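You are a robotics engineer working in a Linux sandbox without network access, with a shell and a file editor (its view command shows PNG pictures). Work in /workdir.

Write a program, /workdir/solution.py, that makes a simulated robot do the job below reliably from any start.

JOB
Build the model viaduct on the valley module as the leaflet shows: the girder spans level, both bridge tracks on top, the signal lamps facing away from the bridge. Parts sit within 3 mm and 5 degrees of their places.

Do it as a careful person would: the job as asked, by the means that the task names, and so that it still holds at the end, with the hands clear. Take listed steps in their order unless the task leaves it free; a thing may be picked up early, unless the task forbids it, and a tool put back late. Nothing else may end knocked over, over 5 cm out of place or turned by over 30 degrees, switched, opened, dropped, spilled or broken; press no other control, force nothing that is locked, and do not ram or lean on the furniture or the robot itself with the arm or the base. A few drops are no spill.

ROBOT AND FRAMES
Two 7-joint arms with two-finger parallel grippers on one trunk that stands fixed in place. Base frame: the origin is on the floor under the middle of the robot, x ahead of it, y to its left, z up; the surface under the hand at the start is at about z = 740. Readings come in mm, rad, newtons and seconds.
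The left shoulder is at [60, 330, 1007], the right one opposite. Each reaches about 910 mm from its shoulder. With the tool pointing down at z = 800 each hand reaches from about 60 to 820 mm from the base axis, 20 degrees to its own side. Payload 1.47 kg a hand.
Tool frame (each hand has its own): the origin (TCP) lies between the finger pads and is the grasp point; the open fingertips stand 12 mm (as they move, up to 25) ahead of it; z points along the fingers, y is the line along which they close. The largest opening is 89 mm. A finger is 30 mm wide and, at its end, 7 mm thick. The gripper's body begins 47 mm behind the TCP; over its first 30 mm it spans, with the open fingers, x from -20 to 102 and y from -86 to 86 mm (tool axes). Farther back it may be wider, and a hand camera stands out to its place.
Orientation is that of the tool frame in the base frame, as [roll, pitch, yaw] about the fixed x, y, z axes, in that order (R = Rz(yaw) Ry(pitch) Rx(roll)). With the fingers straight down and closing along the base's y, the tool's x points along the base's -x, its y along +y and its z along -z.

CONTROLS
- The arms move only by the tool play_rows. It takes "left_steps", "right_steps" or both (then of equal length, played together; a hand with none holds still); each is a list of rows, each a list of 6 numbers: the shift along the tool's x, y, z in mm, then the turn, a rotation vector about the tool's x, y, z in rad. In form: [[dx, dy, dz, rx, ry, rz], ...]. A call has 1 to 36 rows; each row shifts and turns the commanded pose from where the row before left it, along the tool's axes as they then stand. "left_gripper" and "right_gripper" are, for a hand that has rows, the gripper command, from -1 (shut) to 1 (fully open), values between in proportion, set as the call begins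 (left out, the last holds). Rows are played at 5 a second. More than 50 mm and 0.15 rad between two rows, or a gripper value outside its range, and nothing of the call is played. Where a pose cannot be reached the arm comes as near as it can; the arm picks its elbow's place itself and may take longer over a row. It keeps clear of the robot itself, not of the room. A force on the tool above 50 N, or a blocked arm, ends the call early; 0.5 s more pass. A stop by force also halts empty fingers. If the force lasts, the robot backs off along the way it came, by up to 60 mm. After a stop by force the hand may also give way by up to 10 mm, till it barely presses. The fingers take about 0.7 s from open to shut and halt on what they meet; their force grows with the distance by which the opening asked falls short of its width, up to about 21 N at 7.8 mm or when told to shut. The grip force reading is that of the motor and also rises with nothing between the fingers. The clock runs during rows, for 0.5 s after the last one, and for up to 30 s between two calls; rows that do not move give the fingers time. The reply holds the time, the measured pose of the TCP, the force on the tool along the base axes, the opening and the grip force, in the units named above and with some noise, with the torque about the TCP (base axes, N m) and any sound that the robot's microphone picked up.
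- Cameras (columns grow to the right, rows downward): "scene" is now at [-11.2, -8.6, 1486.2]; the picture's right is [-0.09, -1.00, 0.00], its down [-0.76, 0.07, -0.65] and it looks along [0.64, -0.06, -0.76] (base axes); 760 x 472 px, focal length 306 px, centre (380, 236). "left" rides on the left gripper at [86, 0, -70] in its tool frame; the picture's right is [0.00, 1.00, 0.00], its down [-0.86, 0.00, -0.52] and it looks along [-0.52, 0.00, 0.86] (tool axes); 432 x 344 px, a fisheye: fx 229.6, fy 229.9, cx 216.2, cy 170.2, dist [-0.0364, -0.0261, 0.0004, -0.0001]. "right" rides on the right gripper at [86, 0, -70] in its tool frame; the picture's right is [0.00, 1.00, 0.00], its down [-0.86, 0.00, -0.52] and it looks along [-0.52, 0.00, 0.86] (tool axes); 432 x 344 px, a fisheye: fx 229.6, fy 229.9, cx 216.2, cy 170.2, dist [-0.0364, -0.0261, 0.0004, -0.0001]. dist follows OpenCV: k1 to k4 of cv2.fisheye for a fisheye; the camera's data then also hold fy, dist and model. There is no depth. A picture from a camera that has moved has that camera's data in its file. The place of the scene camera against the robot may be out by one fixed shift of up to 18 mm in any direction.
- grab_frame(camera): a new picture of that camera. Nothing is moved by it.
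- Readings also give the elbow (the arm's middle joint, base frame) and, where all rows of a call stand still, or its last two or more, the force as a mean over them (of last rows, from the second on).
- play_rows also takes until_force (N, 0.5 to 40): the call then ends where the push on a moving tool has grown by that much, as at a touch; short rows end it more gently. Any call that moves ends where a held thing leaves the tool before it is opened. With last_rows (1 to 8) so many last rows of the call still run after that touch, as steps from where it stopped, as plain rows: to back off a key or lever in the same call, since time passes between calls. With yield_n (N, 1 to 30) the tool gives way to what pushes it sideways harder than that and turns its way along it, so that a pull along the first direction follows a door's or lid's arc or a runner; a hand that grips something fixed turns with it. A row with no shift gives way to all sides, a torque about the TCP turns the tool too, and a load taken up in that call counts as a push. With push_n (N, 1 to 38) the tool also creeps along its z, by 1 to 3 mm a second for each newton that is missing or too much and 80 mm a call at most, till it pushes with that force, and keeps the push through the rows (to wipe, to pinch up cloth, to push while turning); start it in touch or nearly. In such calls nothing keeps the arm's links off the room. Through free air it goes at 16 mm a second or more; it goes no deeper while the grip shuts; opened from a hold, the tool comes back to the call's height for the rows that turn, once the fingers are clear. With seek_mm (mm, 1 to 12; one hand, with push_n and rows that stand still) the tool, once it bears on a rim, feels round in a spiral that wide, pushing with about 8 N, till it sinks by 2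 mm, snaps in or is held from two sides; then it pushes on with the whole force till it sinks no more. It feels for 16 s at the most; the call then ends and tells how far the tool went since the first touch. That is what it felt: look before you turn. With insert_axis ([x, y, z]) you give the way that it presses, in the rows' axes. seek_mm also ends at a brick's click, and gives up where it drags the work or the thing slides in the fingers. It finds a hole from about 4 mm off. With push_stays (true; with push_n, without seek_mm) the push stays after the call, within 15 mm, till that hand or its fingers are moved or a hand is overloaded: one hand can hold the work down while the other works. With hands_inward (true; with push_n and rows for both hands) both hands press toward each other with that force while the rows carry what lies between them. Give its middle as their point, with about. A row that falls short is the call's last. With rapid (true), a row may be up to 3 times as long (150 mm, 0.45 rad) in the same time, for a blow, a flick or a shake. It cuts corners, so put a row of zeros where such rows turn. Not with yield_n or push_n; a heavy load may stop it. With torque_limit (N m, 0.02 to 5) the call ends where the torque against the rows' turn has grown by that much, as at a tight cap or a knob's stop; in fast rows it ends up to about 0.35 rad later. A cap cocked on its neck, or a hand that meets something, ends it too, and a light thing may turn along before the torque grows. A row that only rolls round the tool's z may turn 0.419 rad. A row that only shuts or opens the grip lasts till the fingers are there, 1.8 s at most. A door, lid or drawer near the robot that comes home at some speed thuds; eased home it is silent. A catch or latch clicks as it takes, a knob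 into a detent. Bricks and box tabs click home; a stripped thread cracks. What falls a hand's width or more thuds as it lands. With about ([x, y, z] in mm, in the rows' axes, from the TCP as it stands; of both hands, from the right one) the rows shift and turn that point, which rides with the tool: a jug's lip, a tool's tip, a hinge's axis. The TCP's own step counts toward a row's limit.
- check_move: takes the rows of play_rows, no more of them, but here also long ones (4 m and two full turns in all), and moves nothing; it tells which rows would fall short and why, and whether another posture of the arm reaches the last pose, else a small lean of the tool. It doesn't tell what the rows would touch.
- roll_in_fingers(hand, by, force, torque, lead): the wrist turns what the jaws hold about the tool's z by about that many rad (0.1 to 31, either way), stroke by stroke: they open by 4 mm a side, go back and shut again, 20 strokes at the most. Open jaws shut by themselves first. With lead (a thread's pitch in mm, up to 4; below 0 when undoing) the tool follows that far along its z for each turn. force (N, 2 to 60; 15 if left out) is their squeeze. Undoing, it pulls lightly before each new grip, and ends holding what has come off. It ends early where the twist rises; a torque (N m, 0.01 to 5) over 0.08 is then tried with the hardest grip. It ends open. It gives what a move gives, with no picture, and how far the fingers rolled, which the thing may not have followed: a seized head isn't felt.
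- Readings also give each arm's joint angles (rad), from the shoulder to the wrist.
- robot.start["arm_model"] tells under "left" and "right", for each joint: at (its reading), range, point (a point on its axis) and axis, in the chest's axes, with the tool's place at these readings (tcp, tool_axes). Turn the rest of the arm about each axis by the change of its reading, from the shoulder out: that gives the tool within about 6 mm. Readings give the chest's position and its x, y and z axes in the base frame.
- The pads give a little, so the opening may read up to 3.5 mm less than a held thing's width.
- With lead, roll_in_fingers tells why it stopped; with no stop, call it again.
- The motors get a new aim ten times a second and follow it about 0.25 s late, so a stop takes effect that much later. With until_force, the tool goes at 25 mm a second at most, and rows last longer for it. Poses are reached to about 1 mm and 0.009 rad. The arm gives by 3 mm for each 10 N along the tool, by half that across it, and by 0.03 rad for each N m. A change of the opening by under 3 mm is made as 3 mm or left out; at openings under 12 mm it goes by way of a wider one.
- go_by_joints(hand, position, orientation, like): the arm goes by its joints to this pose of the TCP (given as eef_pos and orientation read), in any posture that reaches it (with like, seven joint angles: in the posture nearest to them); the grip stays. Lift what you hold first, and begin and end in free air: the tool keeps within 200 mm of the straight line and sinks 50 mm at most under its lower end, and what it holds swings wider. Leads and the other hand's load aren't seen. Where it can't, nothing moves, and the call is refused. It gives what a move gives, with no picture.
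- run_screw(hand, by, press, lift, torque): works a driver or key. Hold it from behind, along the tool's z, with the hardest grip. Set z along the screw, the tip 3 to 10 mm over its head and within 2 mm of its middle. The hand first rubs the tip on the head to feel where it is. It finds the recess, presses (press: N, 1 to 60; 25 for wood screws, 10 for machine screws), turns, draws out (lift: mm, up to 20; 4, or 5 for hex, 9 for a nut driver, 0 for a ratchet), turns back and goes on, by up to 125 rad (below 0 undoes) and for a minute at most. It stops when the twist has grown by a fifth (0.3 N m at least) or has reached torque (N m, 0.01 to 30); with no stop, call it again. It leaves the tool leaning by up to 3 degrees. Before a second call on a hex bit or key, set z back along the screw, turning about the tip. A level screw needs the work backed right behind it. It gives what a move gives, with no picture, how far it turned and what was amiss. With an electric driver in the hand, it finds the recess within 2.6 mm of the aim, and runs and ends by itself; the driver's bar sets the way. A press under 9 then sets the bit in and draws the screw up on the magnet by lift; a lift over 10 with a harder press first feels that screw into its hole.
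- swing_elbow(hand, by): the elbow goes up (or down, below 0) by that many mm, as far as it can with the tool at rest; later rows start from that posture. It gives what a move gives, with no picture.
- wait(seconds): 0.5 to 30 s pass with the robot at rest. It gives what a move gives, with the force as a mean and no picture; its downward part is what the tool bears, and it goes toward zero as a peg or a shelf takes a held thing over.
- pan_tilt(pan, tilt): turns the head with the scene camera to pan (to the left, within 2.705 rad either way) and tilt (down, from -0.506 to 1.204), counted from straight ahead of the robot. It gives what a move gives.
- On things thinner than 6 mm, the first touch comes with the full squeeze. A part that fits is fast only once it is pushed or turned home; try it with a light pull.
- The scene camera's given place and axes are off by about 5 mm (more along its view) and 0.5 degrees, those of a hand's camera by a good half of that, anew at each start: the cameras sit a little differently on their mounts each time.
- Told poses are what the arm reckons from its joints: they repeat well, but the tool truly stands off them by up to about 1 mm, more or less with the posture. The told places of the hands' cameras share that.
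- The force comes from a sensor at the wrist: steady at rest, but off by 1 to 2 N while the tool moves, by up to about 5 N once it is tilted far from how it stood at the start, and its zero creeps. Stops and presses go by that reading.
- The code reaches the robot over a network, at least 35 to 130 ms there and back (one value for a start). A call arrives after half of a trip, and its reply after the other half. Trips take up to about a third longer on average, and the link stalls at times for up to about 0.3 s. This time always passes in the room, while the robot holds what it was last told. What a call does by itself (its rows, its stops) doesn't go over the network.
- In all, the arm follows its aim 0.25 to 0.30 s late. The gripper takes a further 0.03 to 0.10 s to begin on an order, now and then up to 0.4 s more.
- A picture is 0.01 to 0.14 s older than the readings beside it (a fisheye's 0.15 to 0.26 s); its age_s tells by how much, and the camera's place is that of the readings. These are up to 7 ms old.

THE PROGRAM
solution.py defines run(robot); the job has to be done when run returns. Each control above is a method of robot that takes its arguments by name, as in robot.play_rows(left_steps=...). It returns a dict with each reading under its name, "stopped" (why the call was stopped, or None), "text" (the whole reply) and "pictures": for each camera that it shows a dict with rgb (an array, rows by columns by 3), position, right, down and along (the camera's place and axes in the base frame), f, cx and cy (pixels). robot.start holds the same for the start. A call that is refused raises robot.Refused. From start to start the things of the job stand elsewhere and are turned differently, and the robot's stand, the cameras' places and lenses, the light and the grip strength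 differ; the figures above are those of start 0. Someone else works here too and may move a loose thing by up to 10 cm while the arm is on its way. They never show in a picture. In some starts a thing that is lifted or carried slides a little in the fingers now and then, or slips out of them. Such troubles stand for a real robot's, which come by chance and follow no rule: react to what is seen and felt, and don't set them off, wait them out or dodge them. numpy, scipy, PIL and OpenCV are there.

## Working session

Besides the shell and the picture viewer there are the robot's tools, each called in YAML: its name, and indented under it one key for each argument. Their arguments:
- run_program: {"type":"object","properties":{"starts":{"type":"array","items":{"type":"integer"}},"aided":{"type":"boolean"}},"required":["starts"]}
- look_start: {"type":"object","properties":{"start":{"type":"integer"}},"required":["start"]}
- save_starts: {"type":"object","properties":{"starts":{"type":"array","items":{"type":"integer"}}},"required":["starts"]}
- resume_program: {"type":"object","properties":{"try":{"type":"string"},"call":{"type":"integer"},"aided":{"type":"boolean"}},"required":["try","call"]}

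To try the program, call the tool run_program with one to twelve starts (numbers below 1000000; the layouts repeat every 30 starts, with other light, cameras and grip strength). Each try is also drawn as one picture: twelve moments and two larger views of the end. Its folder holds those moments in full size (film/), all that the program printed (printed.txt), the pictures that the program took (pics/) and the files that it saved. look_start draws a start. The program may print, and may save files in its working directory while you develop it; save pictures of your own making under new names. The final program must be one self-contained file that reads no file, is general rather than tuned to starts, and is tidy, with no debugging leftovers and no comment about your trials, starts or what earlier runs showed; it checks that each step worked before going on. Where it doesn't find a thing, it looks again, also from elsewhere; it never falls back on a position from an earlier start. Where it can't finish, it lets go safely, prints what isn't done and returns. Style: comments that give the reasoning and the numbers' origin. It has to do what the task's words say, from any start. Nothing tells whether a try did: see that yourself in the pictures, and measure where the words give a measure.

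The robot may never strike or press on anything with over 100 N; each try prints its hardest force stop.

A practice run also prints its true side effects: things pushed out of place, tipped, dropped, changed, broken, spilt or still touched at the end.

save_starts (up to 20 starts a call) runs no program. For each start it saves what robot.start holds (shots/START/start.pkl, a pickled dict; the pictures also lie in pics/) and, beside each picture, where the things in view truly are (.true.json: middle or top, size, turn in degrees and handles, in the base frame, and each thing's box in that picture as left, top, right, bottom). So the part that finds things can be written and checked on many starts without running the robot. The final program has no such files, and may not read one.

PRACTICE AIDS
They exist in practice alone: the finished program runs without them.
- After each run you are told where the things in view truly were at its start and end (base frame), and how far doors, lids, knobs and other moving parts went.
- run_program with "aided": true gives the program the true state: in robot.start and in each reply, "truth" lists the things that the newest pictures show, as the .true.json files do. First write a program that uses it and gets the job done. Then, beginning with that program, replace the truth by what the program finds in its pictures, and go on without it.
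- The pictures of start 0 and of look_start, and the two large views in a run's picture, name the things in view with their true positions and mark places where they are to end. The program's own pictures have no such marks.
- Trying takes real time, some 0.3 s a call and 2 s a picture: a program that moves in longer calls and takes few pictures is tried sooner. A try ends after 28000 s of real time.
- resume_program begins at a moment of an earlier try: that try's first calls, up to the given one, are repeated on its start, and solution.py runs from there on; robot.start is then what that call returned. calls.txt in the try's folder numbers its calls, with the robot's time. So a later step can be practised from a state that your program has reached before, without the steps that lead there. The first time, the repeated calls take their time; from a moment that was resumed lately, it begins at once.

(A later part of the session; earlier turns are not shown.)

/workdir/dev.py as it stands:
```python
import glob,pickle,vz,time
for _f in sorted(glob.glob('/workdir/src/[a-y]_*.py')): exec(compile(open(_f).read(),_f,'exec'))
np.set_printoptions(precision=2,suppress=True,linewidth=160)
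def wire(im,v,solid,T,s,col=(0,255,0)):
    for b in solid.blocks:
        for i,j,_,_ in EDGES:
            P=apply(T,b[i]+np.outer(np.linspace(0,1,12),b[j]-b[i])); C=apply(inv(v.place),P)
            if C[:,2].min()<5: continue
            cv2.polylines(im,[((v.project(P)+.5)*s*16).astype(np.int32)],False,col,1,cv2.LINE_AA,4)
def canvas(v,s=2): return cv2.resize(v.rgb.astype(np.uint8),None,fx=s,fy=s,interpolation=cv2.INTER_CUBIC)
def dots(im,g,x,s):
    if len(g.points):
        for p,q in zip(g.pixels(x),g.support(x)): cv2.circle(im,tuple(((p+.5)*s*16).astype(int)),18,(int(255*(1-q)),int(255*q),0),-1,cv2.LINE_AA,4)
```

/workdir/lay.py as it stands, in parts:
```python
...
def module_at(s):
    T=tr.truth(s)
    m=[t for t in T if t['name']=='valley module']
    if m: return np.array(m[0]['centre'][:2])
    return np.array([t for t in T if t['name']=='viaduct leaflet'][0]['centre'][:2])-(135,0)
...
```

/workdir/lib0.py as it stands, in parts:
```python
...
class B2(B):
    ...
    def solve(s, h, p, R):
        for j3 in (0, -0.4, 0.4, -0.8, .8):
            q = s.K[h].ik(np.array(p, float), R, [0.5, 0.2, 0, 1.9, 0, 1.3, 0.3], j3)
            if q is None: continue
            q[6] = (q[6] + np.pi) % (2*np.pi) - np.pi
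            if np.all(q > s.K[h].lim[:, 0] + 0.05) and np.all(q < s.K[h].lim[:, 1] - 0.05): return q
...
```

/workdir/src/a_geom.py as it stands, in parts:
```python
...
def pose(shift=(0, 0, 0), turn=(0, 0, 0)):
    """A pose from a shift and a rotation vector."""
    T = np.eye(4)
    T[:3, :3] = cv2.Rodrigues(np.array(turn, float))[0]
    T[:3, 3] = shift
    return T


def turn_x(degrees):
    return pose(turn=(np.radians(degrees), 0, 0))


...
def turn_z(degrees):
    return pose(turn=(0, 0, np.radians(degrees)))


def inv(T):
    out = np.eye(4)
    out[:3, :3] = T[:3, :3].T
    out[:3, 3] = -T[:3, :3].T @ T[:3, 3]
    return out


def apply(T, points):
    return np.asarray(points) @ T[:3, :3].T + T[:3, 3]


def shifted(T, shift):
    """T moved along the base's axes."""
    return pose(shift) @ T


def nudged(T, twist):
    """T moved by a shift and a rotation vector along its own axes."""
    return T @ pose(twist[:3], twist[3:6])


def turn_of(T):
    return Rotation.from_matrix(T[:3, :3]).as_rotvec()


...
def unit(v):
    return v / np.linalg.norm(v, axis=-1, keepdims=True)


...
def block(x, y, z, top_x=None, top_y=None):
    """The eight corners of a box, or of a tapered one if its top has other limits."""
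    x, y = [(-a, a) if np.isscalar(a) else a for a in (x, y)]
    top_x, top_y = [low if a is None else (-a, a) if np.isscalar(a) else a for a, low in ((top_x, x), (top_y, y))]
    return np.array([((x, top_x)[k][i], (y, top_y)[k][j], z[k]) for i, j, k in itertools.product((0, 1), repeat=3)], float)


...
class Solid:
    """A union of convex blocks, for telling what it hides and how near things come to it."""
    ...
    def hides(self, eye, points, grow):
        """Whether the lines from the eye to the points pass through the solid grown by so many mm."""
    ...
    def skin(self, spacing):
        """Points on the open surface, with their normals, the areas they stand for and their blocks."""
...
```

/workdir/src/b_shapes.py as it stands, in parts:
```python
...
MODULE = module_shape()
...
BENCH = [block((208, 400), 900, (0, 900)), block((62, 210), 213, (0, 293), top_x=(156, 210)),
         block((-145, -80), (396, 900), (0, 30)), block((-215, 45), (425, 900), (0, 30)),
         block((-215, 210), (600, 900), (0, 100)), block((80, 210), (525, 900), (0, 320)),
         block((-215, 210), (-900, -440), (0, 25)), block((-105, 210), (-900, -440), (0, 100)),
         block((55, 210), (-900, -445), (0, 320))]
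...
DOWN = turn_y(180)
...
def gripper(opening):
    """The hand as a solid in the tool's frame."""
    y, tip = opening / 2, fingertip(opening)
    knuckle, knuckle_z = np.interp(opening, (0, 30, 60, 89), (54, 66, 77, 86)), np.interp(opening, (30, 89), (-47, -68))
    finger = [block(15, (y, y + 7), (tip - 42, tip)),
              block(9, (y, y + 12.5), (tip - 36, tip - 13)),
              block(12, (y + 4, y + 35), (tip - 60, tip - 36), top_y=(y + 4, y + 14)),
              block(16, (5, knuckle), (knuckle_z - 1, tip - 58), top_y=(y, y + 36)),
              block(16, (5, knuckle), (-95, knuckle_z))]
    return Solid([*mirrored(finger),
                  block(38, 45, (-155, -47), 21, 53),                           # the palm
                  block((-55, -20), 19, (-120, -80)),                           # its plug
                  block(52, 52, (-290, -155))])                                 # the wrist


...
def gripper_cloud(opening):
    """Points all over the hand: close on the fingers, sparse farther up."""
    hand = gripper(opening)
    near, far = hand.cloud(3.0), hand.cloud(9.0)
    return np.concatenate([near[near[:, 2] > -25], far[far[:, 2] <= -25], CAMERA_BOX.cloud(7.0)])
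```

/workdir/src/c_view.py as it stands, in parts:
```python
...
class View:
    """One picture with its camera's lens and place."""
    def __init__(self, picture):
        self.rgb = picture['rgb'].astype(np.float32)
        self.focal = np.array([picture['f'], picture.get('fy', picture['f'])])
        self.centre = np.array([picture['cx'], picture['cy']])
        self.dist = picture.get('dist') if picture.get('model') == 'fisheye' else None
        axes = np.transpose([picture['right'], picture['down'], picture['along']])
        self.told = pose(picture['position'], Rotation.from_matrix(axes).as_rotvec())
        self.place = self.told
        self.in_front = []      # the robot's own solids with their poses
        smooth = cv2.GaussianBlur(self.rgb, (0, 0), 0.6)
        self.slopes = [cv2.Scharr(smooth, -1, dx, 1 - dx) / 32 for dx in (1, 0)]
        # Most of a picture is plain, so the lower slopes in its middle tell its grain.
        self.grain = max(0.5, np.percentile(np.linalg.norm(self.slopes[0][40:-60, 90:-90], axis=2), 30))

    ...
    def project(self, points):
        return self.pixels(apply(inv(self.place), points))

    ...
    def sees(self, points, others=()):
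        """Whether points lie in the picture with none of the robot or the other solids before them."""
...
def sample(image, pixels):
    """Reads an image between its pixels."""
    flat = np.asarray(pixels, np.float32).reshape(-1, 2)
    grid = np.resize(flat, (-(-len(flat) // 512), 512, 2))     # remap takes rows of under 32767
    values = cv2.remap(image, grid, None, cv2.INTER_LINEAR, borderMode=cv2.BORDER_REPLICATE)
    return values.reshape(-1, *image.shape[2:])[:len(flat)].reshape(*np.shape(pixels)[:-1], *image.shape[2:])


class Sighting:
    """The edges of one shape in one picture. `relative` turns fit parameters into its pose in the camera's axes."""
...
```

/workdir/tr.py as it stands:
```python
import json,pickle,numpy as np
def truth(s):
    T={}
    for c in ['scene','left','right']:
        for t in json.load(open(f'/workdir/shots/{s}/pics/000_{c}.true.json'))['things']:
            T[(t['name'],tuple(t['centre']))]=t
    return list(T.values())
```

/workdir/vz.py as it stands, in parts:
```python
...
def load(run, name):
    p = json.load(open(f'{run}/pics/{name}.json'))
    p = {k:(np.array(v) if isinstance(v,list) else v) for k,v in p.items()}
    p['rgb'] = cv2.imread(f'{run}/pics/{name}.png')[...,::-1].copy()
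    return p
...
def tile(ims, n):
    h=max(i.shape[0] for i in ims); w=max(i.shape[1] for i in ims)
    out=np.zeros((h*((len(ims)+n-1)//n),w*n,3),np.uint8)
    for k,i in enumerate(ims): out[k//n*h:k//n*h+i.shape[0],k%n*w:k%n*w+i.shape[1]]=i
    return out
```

View /workdir/v/a.png

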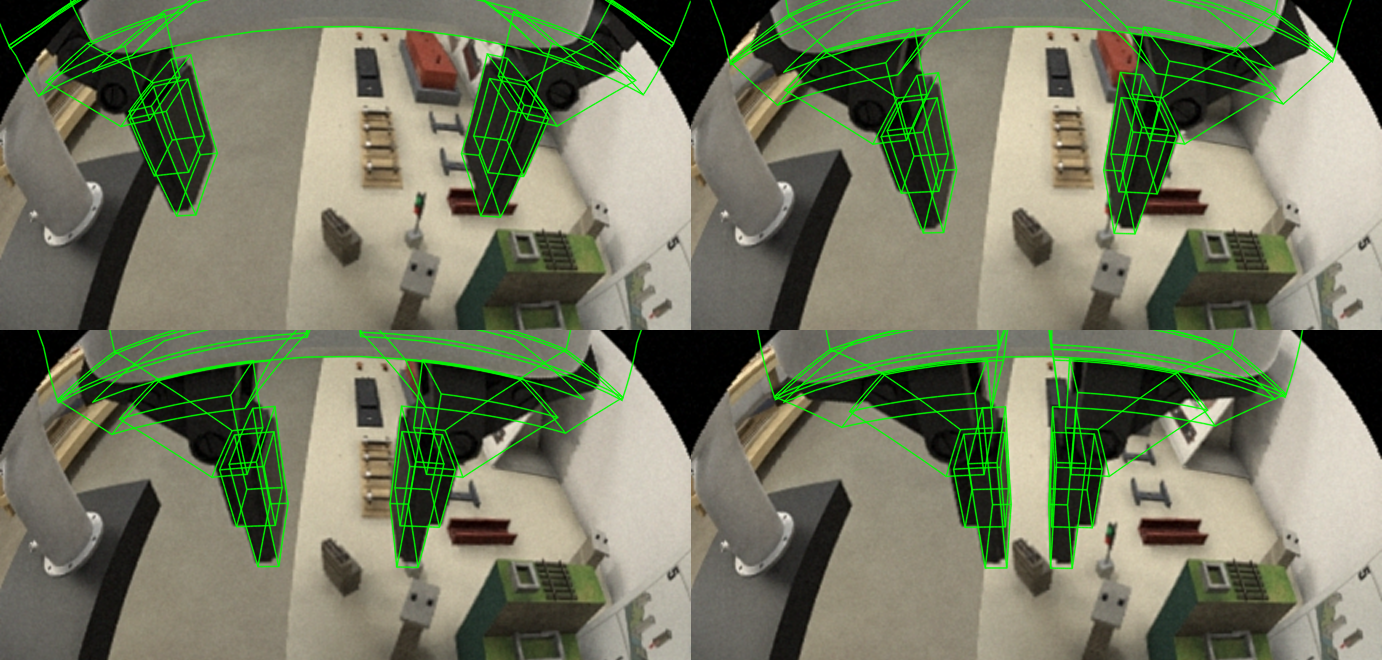

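```bash
cd /workdir; python3 - <<'E'
s=open('src/b_shapes.py').read()
s=s.replace("block(12, (y + 4, y + 35), (tip - 60, tip - 36), top_y=(y + 4, y + 14)),","block(12, (y + 2, y + 35), (tip - 60, tip - 33), top_y=(y + 2, y + 20)),")
open('src/b_shapes.py','w').write(s)
E
cat > src/d_room.py <<'E'


# ---------------------------------------------------------------- free room and reach

class Relief:
    """The bench as a map of heights in 1 mm cells. What clears it there also clears it on the way down."""

    CORNER, CELLS, MOST = np.array([-290, -700]), np.array([520, 1400]), 12

    def __init__(self, module, solids):
        self.back = inv(module)
        # The bare table is left out, as the fingertips have to come within a millimetre or two of it.
        heights = np.full(self.CELLS, -50, np.int16)
        for solid, where in solids:
            self.add(heights, Solid(apply(self.back @ where, solid.blocks)))
        self.grown = [heights]
        for step in range(self.MOST):
            brush = cv2.getStructuringElement((cv2.MORPH_RECT, cv2.MORPH_CROSS)[step % 2], (3, 3))
            self.grown.append(cv2.dilate(self.grown[-1], brush) + 1)
        self.grown = np.array(self.grown).reshape(self.MOST + 1, -1)

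    def add(self, heights, solid):
        for corners, normals, offsets in zip(solid.blocks, solid.normals, solid.offsets):
            low, high = [np.clip(c[:2] - self.CORNER, 0, self.CELLS).astype(int) for c in (corners.min(0), corners.max(0) + 2)]
            x, y = np.ogrid[low[0]:high[0], low[1]:high[1]]
            top, bottom = np.inf, -np.inf
            for (nx, ny, nz), offset in zip(normals, offsets):
                z = (offset + 0.3 - nx * (x + self.CORNER[0]) - ny * (y + self.CORNER[1])) / (nz if abs(nz) > 1e-6 else 1e-6)
                top, bottom = (top, np.maximum(bottom, z)) if nz < -1e-6 else (np.minimum(top, z), bottom)
            patch = heights[low[0]:high[0], low[1]:high[1]]
            patch[:] = np.where(top >= bottom, np.maximum(patch, top), patch)

    def room(self, cloud, poses):
        """For each pose the mm between the cloud and the nearest thing, up to MOST; below 0 where they meet."""
        rooms = []
        for where in np.reshape(poses, (-1, 4, 4)):
            points = apply(self.back @ where, cloud)
            cell = np.clip(points[:, :2] - self.CORNER + 0.5, 0, self.CELLS - 1).astype(int) @ (self.CELLS[1], 1)
            near = points[:, 2] <= self.grown[-1, cell]
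            rooms.append((points[near, 2] > self.grown[:, cell[near]]).all(1).sum() - 1)
        return np.array(rooms)


class Arm:
    """An arm's joints, as the start's arm model gives them."""

    def __init__(self, start, name):
        model = start['arm_model'][name]
        chest = pose_along(start['chest position'], start['chest axes'])
        self.zero, self.limits = np.array(model['at']), np.array(model['range'])
        self.points, self.axes = apply(chest, model['point']), unit(np.array(model['axis']) @ chest[:3, :3].T)
        self.tool = chest @ pose_along(model['tcp'], model['tool_axes'])
        self.shoulder = self.points[0]

    def forward(self, joints):
        """For rows of joint angles: the tool's poses, and each joint's point and axis."""
        T, step = np.tile(np.eye(4), (2, len(joints), 1, 1))
        points, axes = [], []
        for point, axis, angles in zip(self.points, self.axes, np.transpose(joints - self.zero)):
            points.append(T[:, :3, :3] @ point + T[:, :3, 3])
            axes.append(T[:, :3, :3] @ axis)
            step[:, :3, :3] = Rotation.from_rotvec(np.outer(angles, axis)).as_matrix()
            step[:, :3, 3] = point - step[:, :3, :3] @ point
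            T = T @ step
        return T @ self.tool, np.stack(points, 1), np.stack(axes, 1)

    def inverse(self, poses):
        """Joint angles with the elbow up for each pose; NaN where it is out of easy reach.

        The last joint only rolls the tool, so five joints are solved for the tool's place and
        pointing, and the third stays put. Its other values are tried where that fails.
        """
        poses = np.reshape(poses, (-1, 4, 4))
        found, free = np.full((len(poses), 7), np.nan), [0, 1, 3, 4, 5]
        for swivel in (0.0, 0.5, -0.5):
            todo = np.isnan(found[:, 0])
            goal = poses[todo]
            q = np.tile([0, 0.4, swivel, 1.6, 0, 1.2, 0], (len(goal), 1))
            out = goal[:, :3, 3] - self.shoulder
            q[:, 0] = np.arctan2(out[:, 1], out[:, 0]) * np.sign(self.axes[0, 2]) - swivel / 2
            for _ in range(14):
                T, points, axes = self.forward(q)
                tcp, pointing = T[:, None, :3, 3], T[:, None, :3, 2]
                miss = np.c_[(goal[:, :3, 3] - tcp[:, 0]) / 300, goal[:, :3, 2] - pointing[:, 0]]
                slope = np.concatenate([np.cross(axes, tcp - points) / 300, np.cross(axes, pointing)], 2)[:, free]
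                step = np.linalg.solve(slope @ slope.transpose(0, 2, 1) + 1e-4 * np.eye(5), slope @ miss[..., None])[..., 0]
                q[:, free] += step / np.maximum(1, np.abs(step).max(1, keepdims=True) / 0.5)
            q[:, 6] = np.arctan2((np.cross(T[:, :3, 0], goal[:, :3, 0]) * axes[:, 6]).sum(1), (T[:, :3, 0] * goal[:, :3, 0]).sum(1))
            good = (np.abs(miss).max(1) < 2e-3) & ((q > self.limits[:, 0] + 0.1) & (q < self.limits[:, 1] - 0.1)).all(1)
            # The elbow is straight at 0.4 rad and the arm follows rows badly near there.
            good &= q[:, 3] > 0.72
            found[np.flatnonzero(todo)[good]] = q[good]
            if good.all():
                break
        return found
E
python3 - <<'E'
s=open('/workdir/src/a_geom.py').read()
s=s.replace('''def turn_x(degrees):''','''def pose_along(origin, axes):
    """A pose from its origin and its three axes, which may be rounded."""
    return pose(origin, Rotation.from_matrix(np.transpose(axes)).as_rotvec())


def turn_x(degrees):''')
open('/workdir/src/a_geom.py','w').write(s)
s=open('/workdir/src/c_view.py').read()
s=s.replace('''        axes = np.transpose([picture['right'], picture['down'], picture['along']])
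        self.told = pose(picture['position'], Rotation.from_matrix(axes).as_rotvec())
''','''        self.told = pose_along(picture['position'], [picture['right'], picture['down'], picture['along']])
''')
open('/workdir/src/c_view.py','w').write(s)
exec(open('/workdir/dev.py').read())
st=pickle.load(open('/workdir/shots/0/start.pkl','rb'))
M=pose((647,-40,740))
t=time.time(); R=Relief(M,[(MODULE,M),(Solid(BENCH),M)]); print(time.time()-t)
t=time.time(); print(R.room(gripper_cloud(50),[M@pose((0,y,60))@turn_z(90)@DOWN for y in range(-200,200,10)]),time.time()-t)
for h in('left','right'):
    a=Arm(st,h); s=1 if h=='left' else -1
    t=time.time(); q=a.inverse([pose((x,s*330,800))@turn_z(y)@DOWN for x in (500,700,770,790) for y in (0,20,90,180)]); print(q,time.time()-t)
E
```

```text
0.038149118423461914
[-1 -1 -1 -1 -1 -1 -1 -1 -1 -1 -1 -1 -1  1  1  7 12 12 12 12 12 11  8  4  1 -1 -1 -1 -1 -1 -1 -1 -1 -1 -1 -1 -1 -1 -1 -1] 0.03418421745300293
[[  nan   nan   nan   nan   nan   nan   nan]
 [-0.    0.19  0.    2.35  0.    0.6  -2.79]
 [-0.    0.19  0.    2.35  0.    0.6  -1.57]
 [-0.    0.19  0.    2.35  0.    0.6   0.  ]
 [-0.36  0.83  0.5   1.42 -0.43  1.01 -2.9 ]
 [-0.    0.76  0.    1.43  0.    0.95 -2.79]
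 [-0.    0.76  0.    1.43  0.    0.95 -1.57]
 [-0.    0.76  0.    1.43  0.    0.95 -0.  ]
 [  nan   nan   nan   nan   nan   nan   nan]
 [-0.    1.11  0.    0.81  0.    1.22 -2.79]
 [-0.    1.11  0.    0.81  0.    1.22 -1.57]
 [-0.    1.11  0.    0.81  0.    1.22 -0.  ]
 [  nan   nan   nan   nan   nan   nan   nan]
 [  nan   nan   nan   nan   nan   nan   nan]
 [  nan   nan   nan   nan   nan   nan   nan]
 [  nan   nan   nan   nan   nan   nan   nan]] 0.009356498718261719
[[  nan   nan   nan   nan   nan   nan   nan]
 [ 0.    0.19  0.    2.35 -0.    0.6   2.79]
 [ 0.    0.19  0.    2.35 -0.    0.6   1.57]
 [ 0.    0.19  0.    2.35 -0.    0.6   0.  ]
 [-0.36  0.83  0.5   1.41 -0.43  1.01 -2.9 ]
 [ 0.    0.76  0.    1.43 -0.    0.95  2.79]
 [ 0.    0.76  0.    1.43 -0.    0.95  1.57]
 [ 0.    0.76  0.    1.43 -0.    0.95  0.  ]
 [  nan   nan   nan   nan   nan   nan   nan]
 [ 0.    1.11  0.    0.81 -0.    1.22  2.79]
 [ 0.    1.11  0.    0.81 -0.    1.22  1.57]
 [ 0.    1.11  0.    0.81 -0.    1.22  0.  ]
 [  nan   nan   nan   nan   nan   nan   nan]
 [  nan   nan   nan   nan   nan   nan   nan]
 [  nan   nan   nan   nan   nan   nan   nan]
 [  nan   nan   nan   nan   nan   nan   nan]] 0.008742094039916992
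```

```bash
cd /workdir; cat > src/e_move.py <<'E'


# ---------------------------------------------------------------- moving and looking

class Trouble(Exception):
    """Something didn't go as planned; the step is then taken again from a new look."""


class Hand(Arm):
    def __init__(self, start, name):
        super().__init__(start, name)
        self.name, self.side = name, 1 if name == 'left' else -1
        self.correction = np.zeros(6)   # how its camera truly sits against the told place
        self.part = None                # what it holds
        self.hold = None                # that part's pose in the tool's frame
        self.parked = False
        # Beside its own shoulder and above all things: out of the other arm's way and the scene camera's.
        self.parking = pose((330, 470 * self.side, 1080)) @ turn_z(90 * self.side) @ DOWN


class Mover:
    """Moves one hand at a time and keeps it clear of what is known to stand on the bench."""

    def __init__(self, robot):
        self.robot, self.reading = robot, robot.start
        self.hands = [Hand(robot.start, name) for name in ('left', 'right')]
        self.relief = None

    def call(self, control, **arguments):
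        try:
            self.reading = getattr(self.robot, control)(**arguments)
        except self.robot.Refused as refusal:
            raise Trouble(f'{control} was refused: {refusal}') from None
        return self.reading['stopped']

    def read(self, hand, what):
        return np.array(self.reading[f'{hand.name}_{what}'])

    def tool(self, hand):
        return pose(self.read(hand, 'eef_pos'), Rotation.from_euler('xyz', self.read(hand, 'orientation')).as_rotvec())

    def opening(self, hand):
        return round(float(self.read(hand, 'width')))

    def cloud(self, hand):
        """The hand with what it holds, as points in the tool's frame."""
        points = gripper_cloud(self.opening(hand))
        return points if hand.part is None else np.concatenate([points, apply(hand.hold, hand.part.kind.cloud)])

    def slide(self, hand, goal, step=20.0, **options):
        """Goes straight to a pose in rows of so many mm; tells why it stopped, if it did."""
        way = inv(self.tool(hand)) @ goal
        shift, turn = way[:3, 3], turn_of(way)
        count = min(36, int(max(np.linalg.norm(shift) / step, np.linalg.norm(turn) / 0.08)) + 1)
        rows = [[*(shift @ pose(turn=turn * i / count)[:3, :3] / count).tolist(), *(turn / count).tolist()] for i in range(count)]
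        return self.call('play_rows', **{f'{hand.name}_steps': rows}, **options)

    def fingers(self, hand, opening):
        self.call('play_rows', **{f'{hand.name}_steps': [[0] * 6] * 4, f'{hand.name}_gripper': min(1, opening / 44.5 - 1)})

    def routes(self, hand, goal):
        """Ways to a pose as lists of joint angles, shortest first: straight, or drawn up and back at either end."""
        def detours(end):
            back = unit((hand.shoulder - end[:3, 3]) * (1, 1, 0))
            poses = [shifted(end, (0, 0, up) + away * way) for up in (50, 120) for away in (0, 70, 160)
                     for way in (back, np.array([-1, 0, 0]))[:2 if away else 1]]
            return [[]] + [[q] for q in hand.inverse(poses) if np.isfinite(q[0])]

        first, last = self.read(hand, 'joint angles'), hand.inverse(goal)[0]
        if np.isnan(last[0]):
            return []
        routes = [[first, *a, *b, last] for a, b in itertools.product(detours(self.tool(hand)), detours(goal))]
        return sorted(routes, key=lambda route: len(route) / 4 + np.abs(np.diff(route, axis=0)[:, :6]).sum())

    def travel(self, hand, goal):
        """Goes through free air to a pose, once the other arm is out of the way."""
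        other = self.hands[hand is self.hands[0]]
        if not other.parked and goal is not hand.parking:
            self.travel(other, other.parking)
        cloud, rooms = self.cloud(hand), {}

        def room(a, b):
            if (key := (*a, *b)) not in rooms:
                # No point of the hand moves much more than 15 mm between two of these postures.
                count = int(np.abs(b - a) @ (45, 45, 20, 30, 20, 20, 8)) + 2
                rooms[key] = self.relief.room(cloud, hand.forward(np.linspace(a, b, count))[0])
            return rooms[key]

        for route in self.routes(hand, goal):
            legs = list(zip(route, route[1:]))
            if self.relief is not None:
                # It may begin or end near something, but comes no nearer on the way.
                begin, end = room(route[0], route[0])[0], room(route[-1], route[-1])[0]
                if end < 2 or any(room(*leg).min() < min(10, begin - 1, end - 1) for leg in legs):
                    continue
            hand.parked = False
            for _, joints in legs:
                to = goal if joints is route[-1] else hand.forward([joints])[0][0]
                if stopped := self.call('go_by_joints', hand=hand.name, position=to[:3, 3].tolist(), like=joints.tolist(),
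                                        orientation=Rotation.from_matrix(to[:3, :3]).as_euler('xyz').tolist()):
                    raise Trouble(f'the {hand.name} arm stopped on its way: {stopped}')
            hand.parked = goal is hand.parking
            return
        raise Trouble(f'no clear way for the {hand.name} hand')

    def look(self, hand):
        """A picture from a hand at rest; it may be a quarter second old, hence the wait."""
        self.call('wait', seconds=0.5)
        view = View(self.robot.grab_frame(camera=hand.name)['pictures'][hand.name])
        view.hand, view.tool = hand, self.tool(hand)
        view.place = nudged(view.told, hand.correction)
        view.in_front = [(gripper(self.opening(hand)), view.told @ inv(MOUNT))]
        return view
E
cat > mk.py <<'E'
import sys,glob
# usage: mk.py [extra files]; concatenates src and dev extras into solution.py
src=''.join(open(f).read() for f in sorted(glob.glob('/workdir/src/[a-y]_*.py')))
for f in sys.argv[1:]: src+='\n\n'+open(f).read()
open('/workdir/solution.py','w').write(src)
compile(src,'solution.py','exec'); print(len(src.splitlines()),'lines')
E
cat > x_collect.py <<'E'
import pickle
class Spy:
    def __init__(s,r): s.r=r; s.start=r.start; s.Refused=r.Refused; s.log=[]; s.last=r.start; s.tag=''
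    def __getattr__(s,n):
        def f(**k):
            o=getattr(s.r,n)(**k)
            if n=='grab_frame': s.log.append((s.tag,k['camera'],o,s.last))
            else: s.last=o
            return o
        return f
VIEWS=[((-260,60,250),0),((-250,290,250),0),((-60,320,250),0),((-75,60,215),0),((-130,10,250),90),((0,0,220),90),((-10,190,270),90),((-110,430,250),270),((40,430,250),270),((0,130,220),270)]
def run(robot):
    robot=Spy(robot); m=Mover(robot)
    for h in m.hands: m.travel(h,h.parking)
    m.call('pan_tilt',pan=-0.1,tilt=0.88); m.call('wait',seconds=0.5)
    o=robot.grab_frame(camera='scene')
    tr=o['truth']; tr=tr['things'] if isinstance(tr,dict) else tr
    c=[t for t in tr if t['name']=='valley module'][0]['centre']; M=pose((c[0],c[1],740))
    m.relief=Relief(M,[(MODULE,M),(Solid(BENCH+[block(215,430,(0,102))]),M)])
    for h in m.hands:
        for (x,y,z),yaw in VIEWS:
            P=[M@pose((x,y*h.side,z))@turn_z((yaw+d)*h.side)@DOWN@pose((-86,0,70)) for d in (0,15,-15,30)]
            ok=np.isfinite(h.inverse(P)[:,0])
            if not ok.any(): print('unreachable',h.name,x,y,z,yaw); continue
            try: m.travel(h,P[ok.argmax()])
            except Trouble as e: print(e,x,y,z,yaw); continue
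            robot.tag=(x,y,z,yaw); m.look(h)
    if c[:2]==[647,-40]:
        h=m.hands[1]; G=shifted(m.tool(h),(0,0,40))
        for d in ((0,0,0),(0,0,-30),(0.5,0,0),(0,0.5,0),(1,-1,0),(0,0,30)):
            G=shifted(G,d)
            for i in range(3):
                m.slide(h,G); a=m.tool(h); m.call('wait',seconds=0.5); b=m.tool(h)
                print(d,np.round(a[:3,3]-G[:3,3],2),np.round(b[:3,3]-G[:3,3],2),np.round(turn_of(inv(G)@b),4))
    pickle.dump(robot.log,open('log.pkl','wb')); print(m.reading['clock'])
E
python3 mk.py x_collect.py
```

```text
727 lines
```

run_program:
  starts: [0]
  aided: true

```text
start 0: the program crashed; ended at 7 s after 5 calls; force stops 0; side effects: none; picture: runs/008_start0/film.png
truly, at the start (base frame, mm): short stone pier middle [586.0, -340.0, 774.0], turned 27.0 degrees; tall stone pier middle [542.0, 171.0, 790.0], turned 159.0 degrees; medium stone pier middle [785.0, 269.0, 782.0], turned -19.0 degrees; stone abutment middle [480.0, 254.0, 770.0], turned -146.0 degrees; bridge track middle [483.0, 50.0, 745.0], turned -90.0 degrees; track signal middle [559.0, 267.0, 781.0], turned -159.0 degrees; stone abutment middle [785.0, -327.0, 770.0], turned -30.0 degrees; bridge track middle [482.0, -143.0, 745.0], turned -99.0 degrees; track signal middle [547.0, -247.0, 781.0], turned -145.0 degrees; girder span middle [656.0, 327.0, 750.0], turned -176.0 degrees; girder span middle [556.0, 61.0, 750.0], turned -97.0 degrees; girder span middle [483.0, -351.0, 750.0], turned -78.0 degrees; girder span middle [710.0, -364.0, 750.0], turned 70.0 degrees; valley module middle [647.0, -40.0, 808.0], turned -90.0 degrees; viaduct leaflet middle [782.0, -40.0, 885.0], turned -90.0 degrees; green plug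 middle [478.0, -490.0, 746.0], turned -90.0 degrees
truly, at the end (base frame, mm): short stone pier middle [586.0, -340.0, 774.0], turned 27.0 degrees; tall stone pier middle [542.0, 171.0, 790.0], turned 159.0 degrees; medium stone pier middle [785.0, 269.0, 782.0], turned -19.0 degrees; stone abutment middle [480.0, 254.0, 770.0], turned -146.0 degrees; bridge track middle [483.0, 50.0, 745.0], turned -90.0 degrees; track signal middle [559.0, 267.0, 781.0], turned -159.0 degrees; stone abutment middle [785.0, -327.0, 770.0], turned -30.0 degrees; bridge track middle [482.0, -143.0, 745.0], turned -99.0 degrees; track signal middle [547.0, -247.0, 781.0], turned -145.0 degrees; girder span middle [656.0, 327.0, 750.0], turned -176.0 degrees; girder span middle [556.0, 61.0, 750.0], turned -97.0 degrees; girder span middle [483.0, -351.0, 750.0], turned -78.0 degrees; girder span middle [710.0, -364.0, 750.0], turned 70.0 degrees; green lead middle [364.0, -519.0, 743.0]; green plug middle [478.0, -490.0, 746.0], turned -90.0 degrees; green plug middle [478.0, -548.0, 746.0], turned -90.0 degrees
Traceback (most recent call last):
  File "solution.py", line 710, in run
    c=[t for t in tr if t['name']=='valley module'][0]['centre']; M=pose((c[0],c[1],740))
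      ~~~~~~~~~~~~~~~~~~~~~~~~~~~~~~~~~~~~~~~~~~~~~^^^
IndexError: list index out of range
```

```bash
cd /workdir; ls runs/008_start0/pics; cat runs/008_start0/calls.txt; python3 - <<'E'
import pickle
L=pickle.load(open('runs/006_start0/log.pkl','rb'))
print(L[-1][2].keys()); print(L[-1][2].get('truth'))
E
```

```text
000_left.json
000_left.png
000_right.json
000_right.png
000_scene.json
000_scene.png
006_scene.json
006_scene.png
1 1.9 s go_by_joints
2 4.7 s go_by_joints
3 5.8 s pan_tilt
4 6.9 s wait
5 7.0 s grab_frame
dict_keys(['stopped', 'text', 'taken', 'truth', 'pictures'])
[{'name': 'short stone pier', 'centre': [586.0, -340.0, 774.0], 'size': [24.0, 38.0, 68.0], 'yaw': 27.0, 'tilt': 0, 'foot_top_z': [740.0, 808.0]}, {'name': 'tall stone pier', 'centre': [542.0, 171.0, 790.0], 'size': [24.0, 38.0, 100.0], 'yaw': 159.0, 'tilt': 0, 'foot_top_z': [740.0, 840.0]}, {'name': 'medium stone pier', 'centre': [785.0, 269.0, 782.0], 'size': [24.0, 38.0, 84.0], 'yaw': -19.0, 'tilt': 0, 'foot_top_z': [740.0, 824.0]}, {'name': 'stone abutment', 'centre': [480.0, 254.0, 770.0], 'size': [24.0, 38.0, 60.0], 'yaw': -146.0, 'tilt': 0, 'foot_top_z': [740.0, 800.0]}, {'name': 'bridge track', 'centre': [483.0, 50.0, 745.0], 'size': [176.0, 31.0, 10.0], 'yaw': -90.0, 'tilt': 0, 'foot_top_z': [740.0, 749.0]}, {'name': 'track signal', 'centre': [559.0, 267.0, 781.0], 'size': [16.0, 14.0, 82.0], 'yaw': -159.0, 'tilt': 0, 'foot_top_z': [740.0, 822.0]}, {'name': 'stone abutment', 'centre': [785.0, -327.0, 770.0], 'size': [24.0, 38.0, 60.0], 'yaw': -30.0, 'tilt': 0, 'foot_top_z': [740.0, 800.0]}, {'name': 'bridge track', 'centre': [482.0, -143.0, 745.0], 'size': [176.0, 31.0, 10.0], 'yaw': -99.0, 'tilt': 0, 'foot_top_z': [740.0, 749.0]}, {'name': 'track signal', 'centre': [547.0, -247.0, 781.0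], 'size': [16.0, 14.0, 82.0], 'yaw': -145.0, 'tilt': 0, 'foot_top_z': [740.0, 822.0]}, {'name': 'girder span', 'centre': [656.0, 327.0, 750.0], 'size': [87.0, 28.0, 20.0], 'yaw': -176.0, 'tilt': 0, 'foot_top_z': [740.0, 760.0]}, {'name': 'girder span', 'centre': [556.0, 61.0, 750.0], 'size': [87.0, 28.0, 20.0], 'yaw': -97.0, 'tilt': 0, 'foot_top_z': [740.0, 760.0]}, {'name': 'girder span', 'centre': [483.0, -351.0, 750.0], 'size': [87.0, 28.0, 20.0], 'yaw': -78.0, 'tilt': 0, 'foot_top_z': [740.0, 760.0]}, {'name': 'girder span', 'centre': [710.0, -364.0, 750.0], 'size': [87.0, 28.0, 20.0], 'yaw': 70.0, 'tilt': 0, 'foot_top_z': [740.0, 760.0]}, {'name': 'green lead', 'centre': [364.0, -519.0, 743.0], 'corners': [[294.0, -539.0, 742.0], [455.0, -548.0, 746.0], [455.0, -490.0, 746.0], [295.0, -500.0, 742.0]], 'top_z': 746.0}, {'name': 'green plug', 'centre': [478.0, -490.0, 746.0], 'size': [13.0, 13.0, 51.0], 'yaw': -90.0, 'tilt': 90, 'foot_top_z': [740.0, 753.0]}, {'name': 'green plug', 'centre': [478.0, -548.0, 746.0], 'size': [13.0, 13.0, 51.0], 'yaw': -90.0, 'tilt': 90, 'foot_top_z': [740.0, 753.0]}]
```

View /workdir/runs/008_start0/film.png

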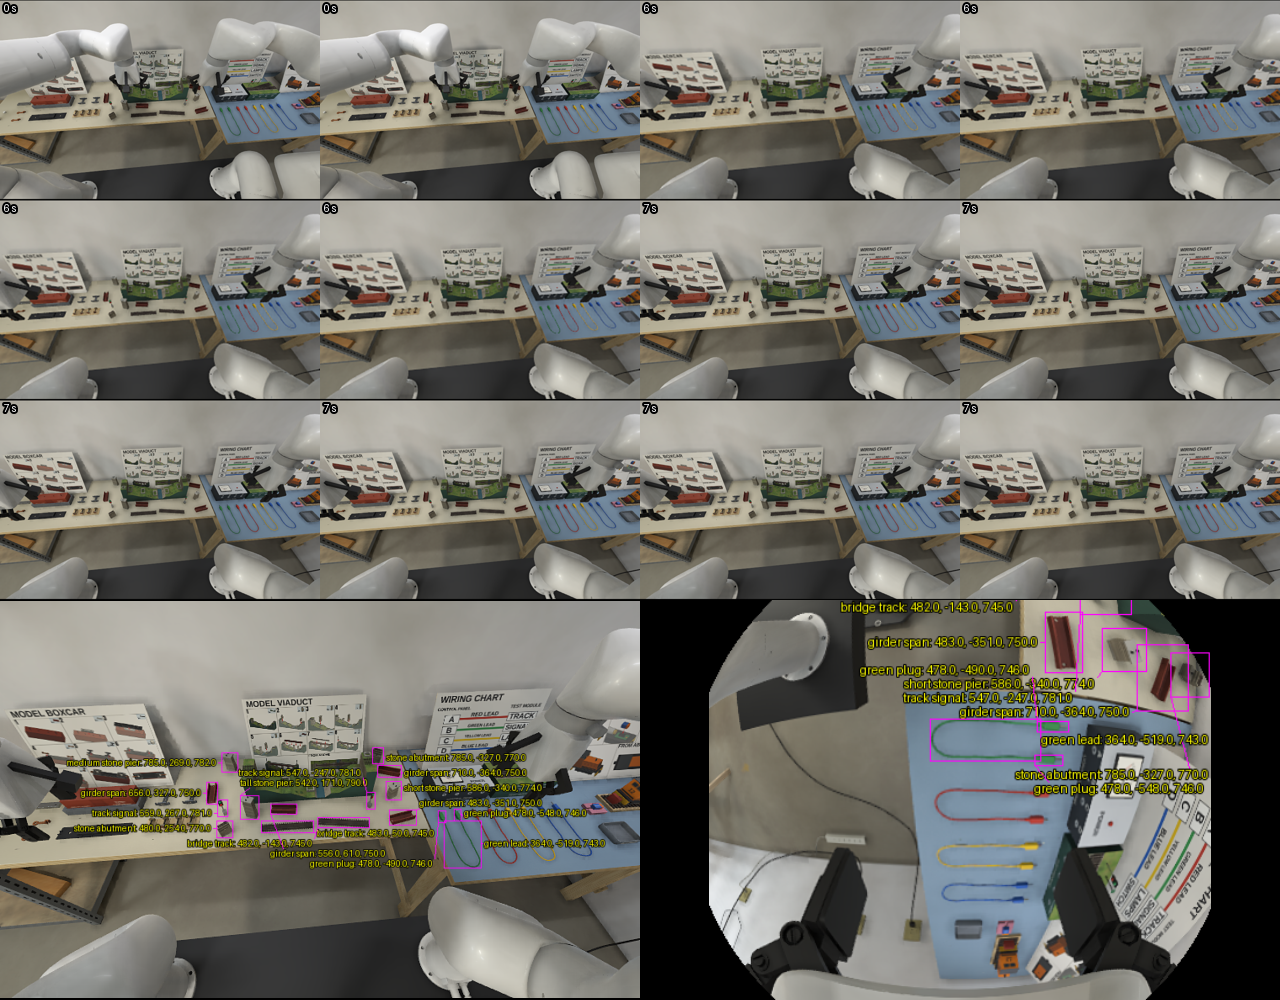

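```bash
cd /workdir; cat > src/f_find.py <<'E'


# ---------------------------------------------------------------- finding things

def on_table(x, y, degrees):
    return pose((x, y, TABLE)) @ turn_z(degrees)


def flat(x):
    """A twist from a shift and a turn on the table."""
    return np.array([x[0], x[1], 0, 0, 0, x[2]])


def find_module(view, around, reach, step):
    """The module's pose near a guess, and its edges' support. It is the one large green thing on the bench."""
    # Walls and bench are near grey, so the picture's median colour stands for that of the light.
    rgb = cv2.GaussianBlur(view.rgb / np.median(view.rgb.reshape(-1, 3), 0), (0, 0), 1.0)
    green = np.clip((rgb[..., 1] - rgb[..., [0, 2]].max(2)) / (rgb[..., 1] + 0.1) / 0.1, -0.3, 1).astype(np.float32)
    points, normals, _, _ = MODULE.skin(18.0)
    eye = apply(inv(around), view.place[:3, 3])
    points = points[(((eye - points) * normals).sum(1) > 0) & ~MODULE.hides(eye, points, -0.5)]
    points = points[view.sees(apply(around, points))]
    shifts = np.array([(x, y, 0) for x, y in itertools.product(np.arange(-reach, reach + 1, step), repeat=2)])
    best = -np.inf, around
    for turned in (around @ turn_z(degrees) for degrees in np.linspace(-1, 1, 7) * reach / 12):
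        scores = sample(green, view.project(apply(turned, points) + shifts[:, None])).mean(1)
        best = max(best, (scores.max(), shifted(turned, shifts[scores.argmax()])), key=lambda b: b[0])
    where = best[1]
    for reaches in ((8, 6, 4), (3, 2, 1.5)):
        sighting = Sighting(view, MODULE, where, lambda x: inv(view.place) @ nudged(where, flat(x)))
        x, _, support = fit([sighting], (10, 10, 0.05), reaches)
        where = nudged(where, flat(x))
    return where, support
E
python3 - <<'E'
exec(open('/workdir/dev.py').read())
import lay
for s in range(30):
    v=View(pickle.load(open(f'shots/{s}/start.pkl','rb'))['pictures']['scene'])
    t=time.time(); W,sup=find_module(v,on_table(600,0,0),250,10)
    try: m=lay.module_at(s)
    except: m=np.array([np.nan]*2)
    print(s,W[:2,3],W[:2,3]-m,np.degrees(turn_of(W)[2]).round(1),round(sup,2),round(time.time()-t,1))
E
```

```text
0 [657.96 -71.79] [ 10.96 -31.79] -0.4 0.5 0.4
1 [594.74 -80.11] [ -2.26 -40.11] -0.2 0.42 0.4
2 [ 543.28 -139.25] [-3.72  0.75] -0.2 0.82 0.3
3 [649.71 -72.17] [  2.71 -32.17] 11.9 0.43 0.3
4 [619.47 -69.59] [ 22.47 -29.59] -0.2 0.44 0.3
5 [ 654.22 -167.18] [  7.22 -27.18] 0.5 0.56 0.4
6 [660.4  -69.39] [13.4  20.61] -0.3 0.54 0.4
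7 [642.3  -71.68] [ -4.7  -31.68] 0.3 0.48 0.3
8 [663.9  -28.16] [16.9  11.84] 1.8 0.66 0.3
9 [657.07 -75.52] [ 10.07 -35.52] 0.3 0.44 0.3
10 [636.96 -96.25] [-10.04  -6.25] -0.1 0.81 0.3
11 [612.2 -40.8] [15.2 -0.8] 0.5 0.71 0.3
12 [642.28 -84.65] [ -4.72 -44.65] -0.2 0.46 0.4
13 [617.69 -80.82] [nan nan] -0.8 0.5 0.3
14 [650.87 -38.71] [3.87 1.29] 0.4 0.78 0.3
15 [635.68 -47.21] [-11.32  -7.21] 5.4 0.57 0.3
16 [644.06 -87.92] [nan nan] 0.2 0.7 0.3
17 [598.39 -80.69] [nan nan] 5.3 0.42 0.3
18 [ 656.55 -146.89] [ 9.55 -6.89] 0.9 0.73 0.4
19 [659.99 -28.61] [12.99 11.39] 0.2 0.73 0.3
20 [659.97 -28.68] [12.97 11.32] 3.1 0.59 0.3
21 [607.39 -83.96] [ 10.39 -43.96] -0.3 0.53 0.4
22 [ 655.14 -129.85] [nan nan] 1.2 0.72 0.3
23 [631.98 -41.66] [-15.02  -1.66] -8.5 0.56 0.4
24 [599.87 -28.53] [ 2.87 11.47] 0.2 0.83 0.4
25 [642.92 -28.65] [-4.08 11.35] -4.6 0.63 0.3
26 [640.24 -72.68] [ -6.76 -32.68] -0.2 0.45 0.3
27 [644.25 -37.35] [-2.75  2.65] 6.9 0.53 0.3
28 [631.15 -81.47] [-15.85   8.53] -10.5 0.47 0.3
29 [599.13 -42.29] [ 2.13 -2.29] -0.2 0.67 0.4
```

```bash
cd /workdir; python3 - <<'E'
s=open('x_collect.py').read()
a=s.index("    o=robot.grab_frame(camera='scene')"); b=s.index("    m.relief=")
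s=s[:a]+'''    v=View(robot.grab_frame(camera='scene')['pictures']['scene'])
    M,sup=find_module(v,on_table(600,0,0),250,10); print('scene',M[:2,3].round(1),turn_of(M)[2].round(3),round(sup,2))
    h=m.hands[0]; m.travel(h,M@pose((-120,0,260))@DOWN); robot.tag='first'
    M,sup=find_module(m.look(h),M,48,4); print('hand',M[:2,3].round(1),turn_of(M)[2].round(3),round(sup,2))
    c=[round(M[0,3]/50)*50,round(M[1,3]/50)*50]
'''+s[b:]
s=s.replace("c[:2]==[647,-40]","TEST")+"TEST=True\n"
open('x_collect.py','w').write(s)
E
python3 mk.py x_collect.py
```

```text
763 lines
```

run_program:
  starts: [0]
  aided: true

```text
start 0: the program ran to its end; ended at 133 s after 105 calls; force stops 0; side effects: none; picture: runs/009_start0/film.png
truly, at the start (base frame, mm): short stone pier middle [586.0, -340.0, 774.0], turned 27.0 degrees; tall stone pier middle [542.0, 171.0, 790.0], turned 159.0 degrees; medium stone pier middle [785.0, 269.0, 782.0], turned -19.0 degrees; stone abutment middle [480.0, 254.0, 770.0], turned -146.0 degrees; bridge track middle [483.0, 50.0, 745.0], turned -90.0 degrees; track signal middle [559.0, 267.0, 781.0], turned -159.0 degrees; stone abutment middle [785.0, -327.0, 770.0], turned -30.0 degrees; bridge track middle [482.0, -143.0, 745.0], turned -99.0 degrees; track signal middle [547.0, -247.0, 781.0], turned -145.0 degrees; girder span middle [656.0, 327.0, 750.0], turned -176.0 degrees; girder span middle [556.0, 61.0, 750.0], turned -97.0 degrees; girder span middle [483.0, -351.0, 750.0], turned -78.0 degrees; girder span middle [710.0, -364.0, 750.0], turned 70.0 degrees; valley module middle [647.0, -40.0, 808.0], turned -90.0 degrees; viaduct leaflet middle [782.0, -40.0, 885.0], turned -90.0 degrees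; green plug middle [478.0, -490.0, 746.0], turned -90.0 degrees
truly, at the end (base frame, mm): short stone pier middle [586.0, -340.0, 774.0], turned 27.0 degrees; tall stone pier middle [542.0, 171.0, 790.0], turned 159.0 degrees; medium stone pier middle [785.0, 269.0, 782.0], turned -19.0 degrees; stone abutment middle [480.0, 254.0, 770.0], turned -146.0 degrees; bridge track middle [483.0, 50.0, 745.0], turned -90.0 degrees; track signal middle [559.0, 267.0, 781.0], turned -159.0 degrees; stone abutment middle [801.0, -470.0, 770.0], turned -178.0 degrees; bridge track middle [482.0, -143.0, 745.0], turned -99.0 degrees; track signal middle [547.0, -247.0, 781.0], turned -145.0 degrees; girder span middle [656.0, 327.0, 750.0], turned -176.0 degrees; girder span middle [556.0, 61.0, 750.0], turned -97.0 degrees; girder span middle [483.0, -351.0, 750.0], turned -78.0 degrees; girder span middle [726.0, -462.0, 750.0], turned 29.0 degrees; valley module middle [647.0, -40.0, 808.0], turned -90.0 degrees; viaduct leaflet middle [768.0, -213.0, 885.0], turned -93.0 degrees; wheelset middle [530.0, 461.0, 754.0], turned -90.0 degrees
scene [637.7 -30.5] -0.226 0.52
hand [653.7 -39.7] -0.149 0.41
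no clear way for the right hand 40 430 250 270
(0, 0, 0) [-0.1 -0.4 -0.4] [ 0.  -0.4 -0.5] [ 0.0002 -0.     -0.002 ]
(0, 0, 0) [ 0.  -0.1  0.5] [ 0.  -0.2  0.5] [ 0.0002 -0.     -0.002 ]
(0, 0, 0) [ 0.   1.  -0.8] [ 0.   0.9 -0.5] [ 0.0002 -0.     -0.002 ]
(0, 0, -30) [ 0.4 -0.6  0.3] [ 0.3 -0.5  0.7] [-0.0008 -0.     -0.002 ]
(0, 0, -30) [ 0.5 -0.2 -0.3] [ 0.5 -0.3 -0.2] [0.0002 0.001  0.007 ]
(0, 0, -30) [-0.7 -0.2 -0.3] [-0.7 -0.2 -0.3] [-0.001  0.    -0.002]
(0.5, 0, 0) [0.5 0.2 0. ] [0.4 0.2 0. ] [-0.001  0.    -0.002]
(0.5, 0, 0) [0.5 0.2 0. ] [0.4 0.2 0. ] [-0.001  0.    -0.002]
(0.5, 0, 0) [-0.8  0.5  0.1] [-0.7  0.4  0.1] [-0.001  0.    -0.002]
(0, 0.5, 0) [ 0.3 -0.3  0. ] [ 0.3 -0.3  0. ] [-0.001  0.001  0.006]
(0, 0.5, 0) [ 0.1 -0.2  0. ] [ 0.1 -0.3  0. ] [ 0.0082 -0.     -0.002 ]
(0, 0.5, 0) [-0.3 -0.2  0.3] [-0.3 -0.2  0.2] [-0.0008 -0.     -0.002 ]
(1, -1, 0) [-0.4  0.5  0.4] [-0.5  0.6  0.4] [-0.    -0.    -0.002]
(1, -1, 0) [ 0.4 -0.4 -0.8] [ 0.3 -0.2 -0.7] [-0.001 -0.     0.007]
(1, -1, 0) [ 0.6 -0.5  0.2] [ 0.6 -0.5  0.1] [-0.    -0.    -0.002]
(0, 0, 30) [ 0.   0.1 -0.3] [-0.1  0.1 -0.1] [-0.    -0.    -0.002]
(0, 0, 30) [-0.1  0.1 -0.1] [ 0.   0.1 -0.1] [-0.    -0.    -0.002]
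(0, 0, 30) [-0.1  0.1 -0.1] [-0.1  0.1 -0.1] [0.    0.    0.007]
133.3
```

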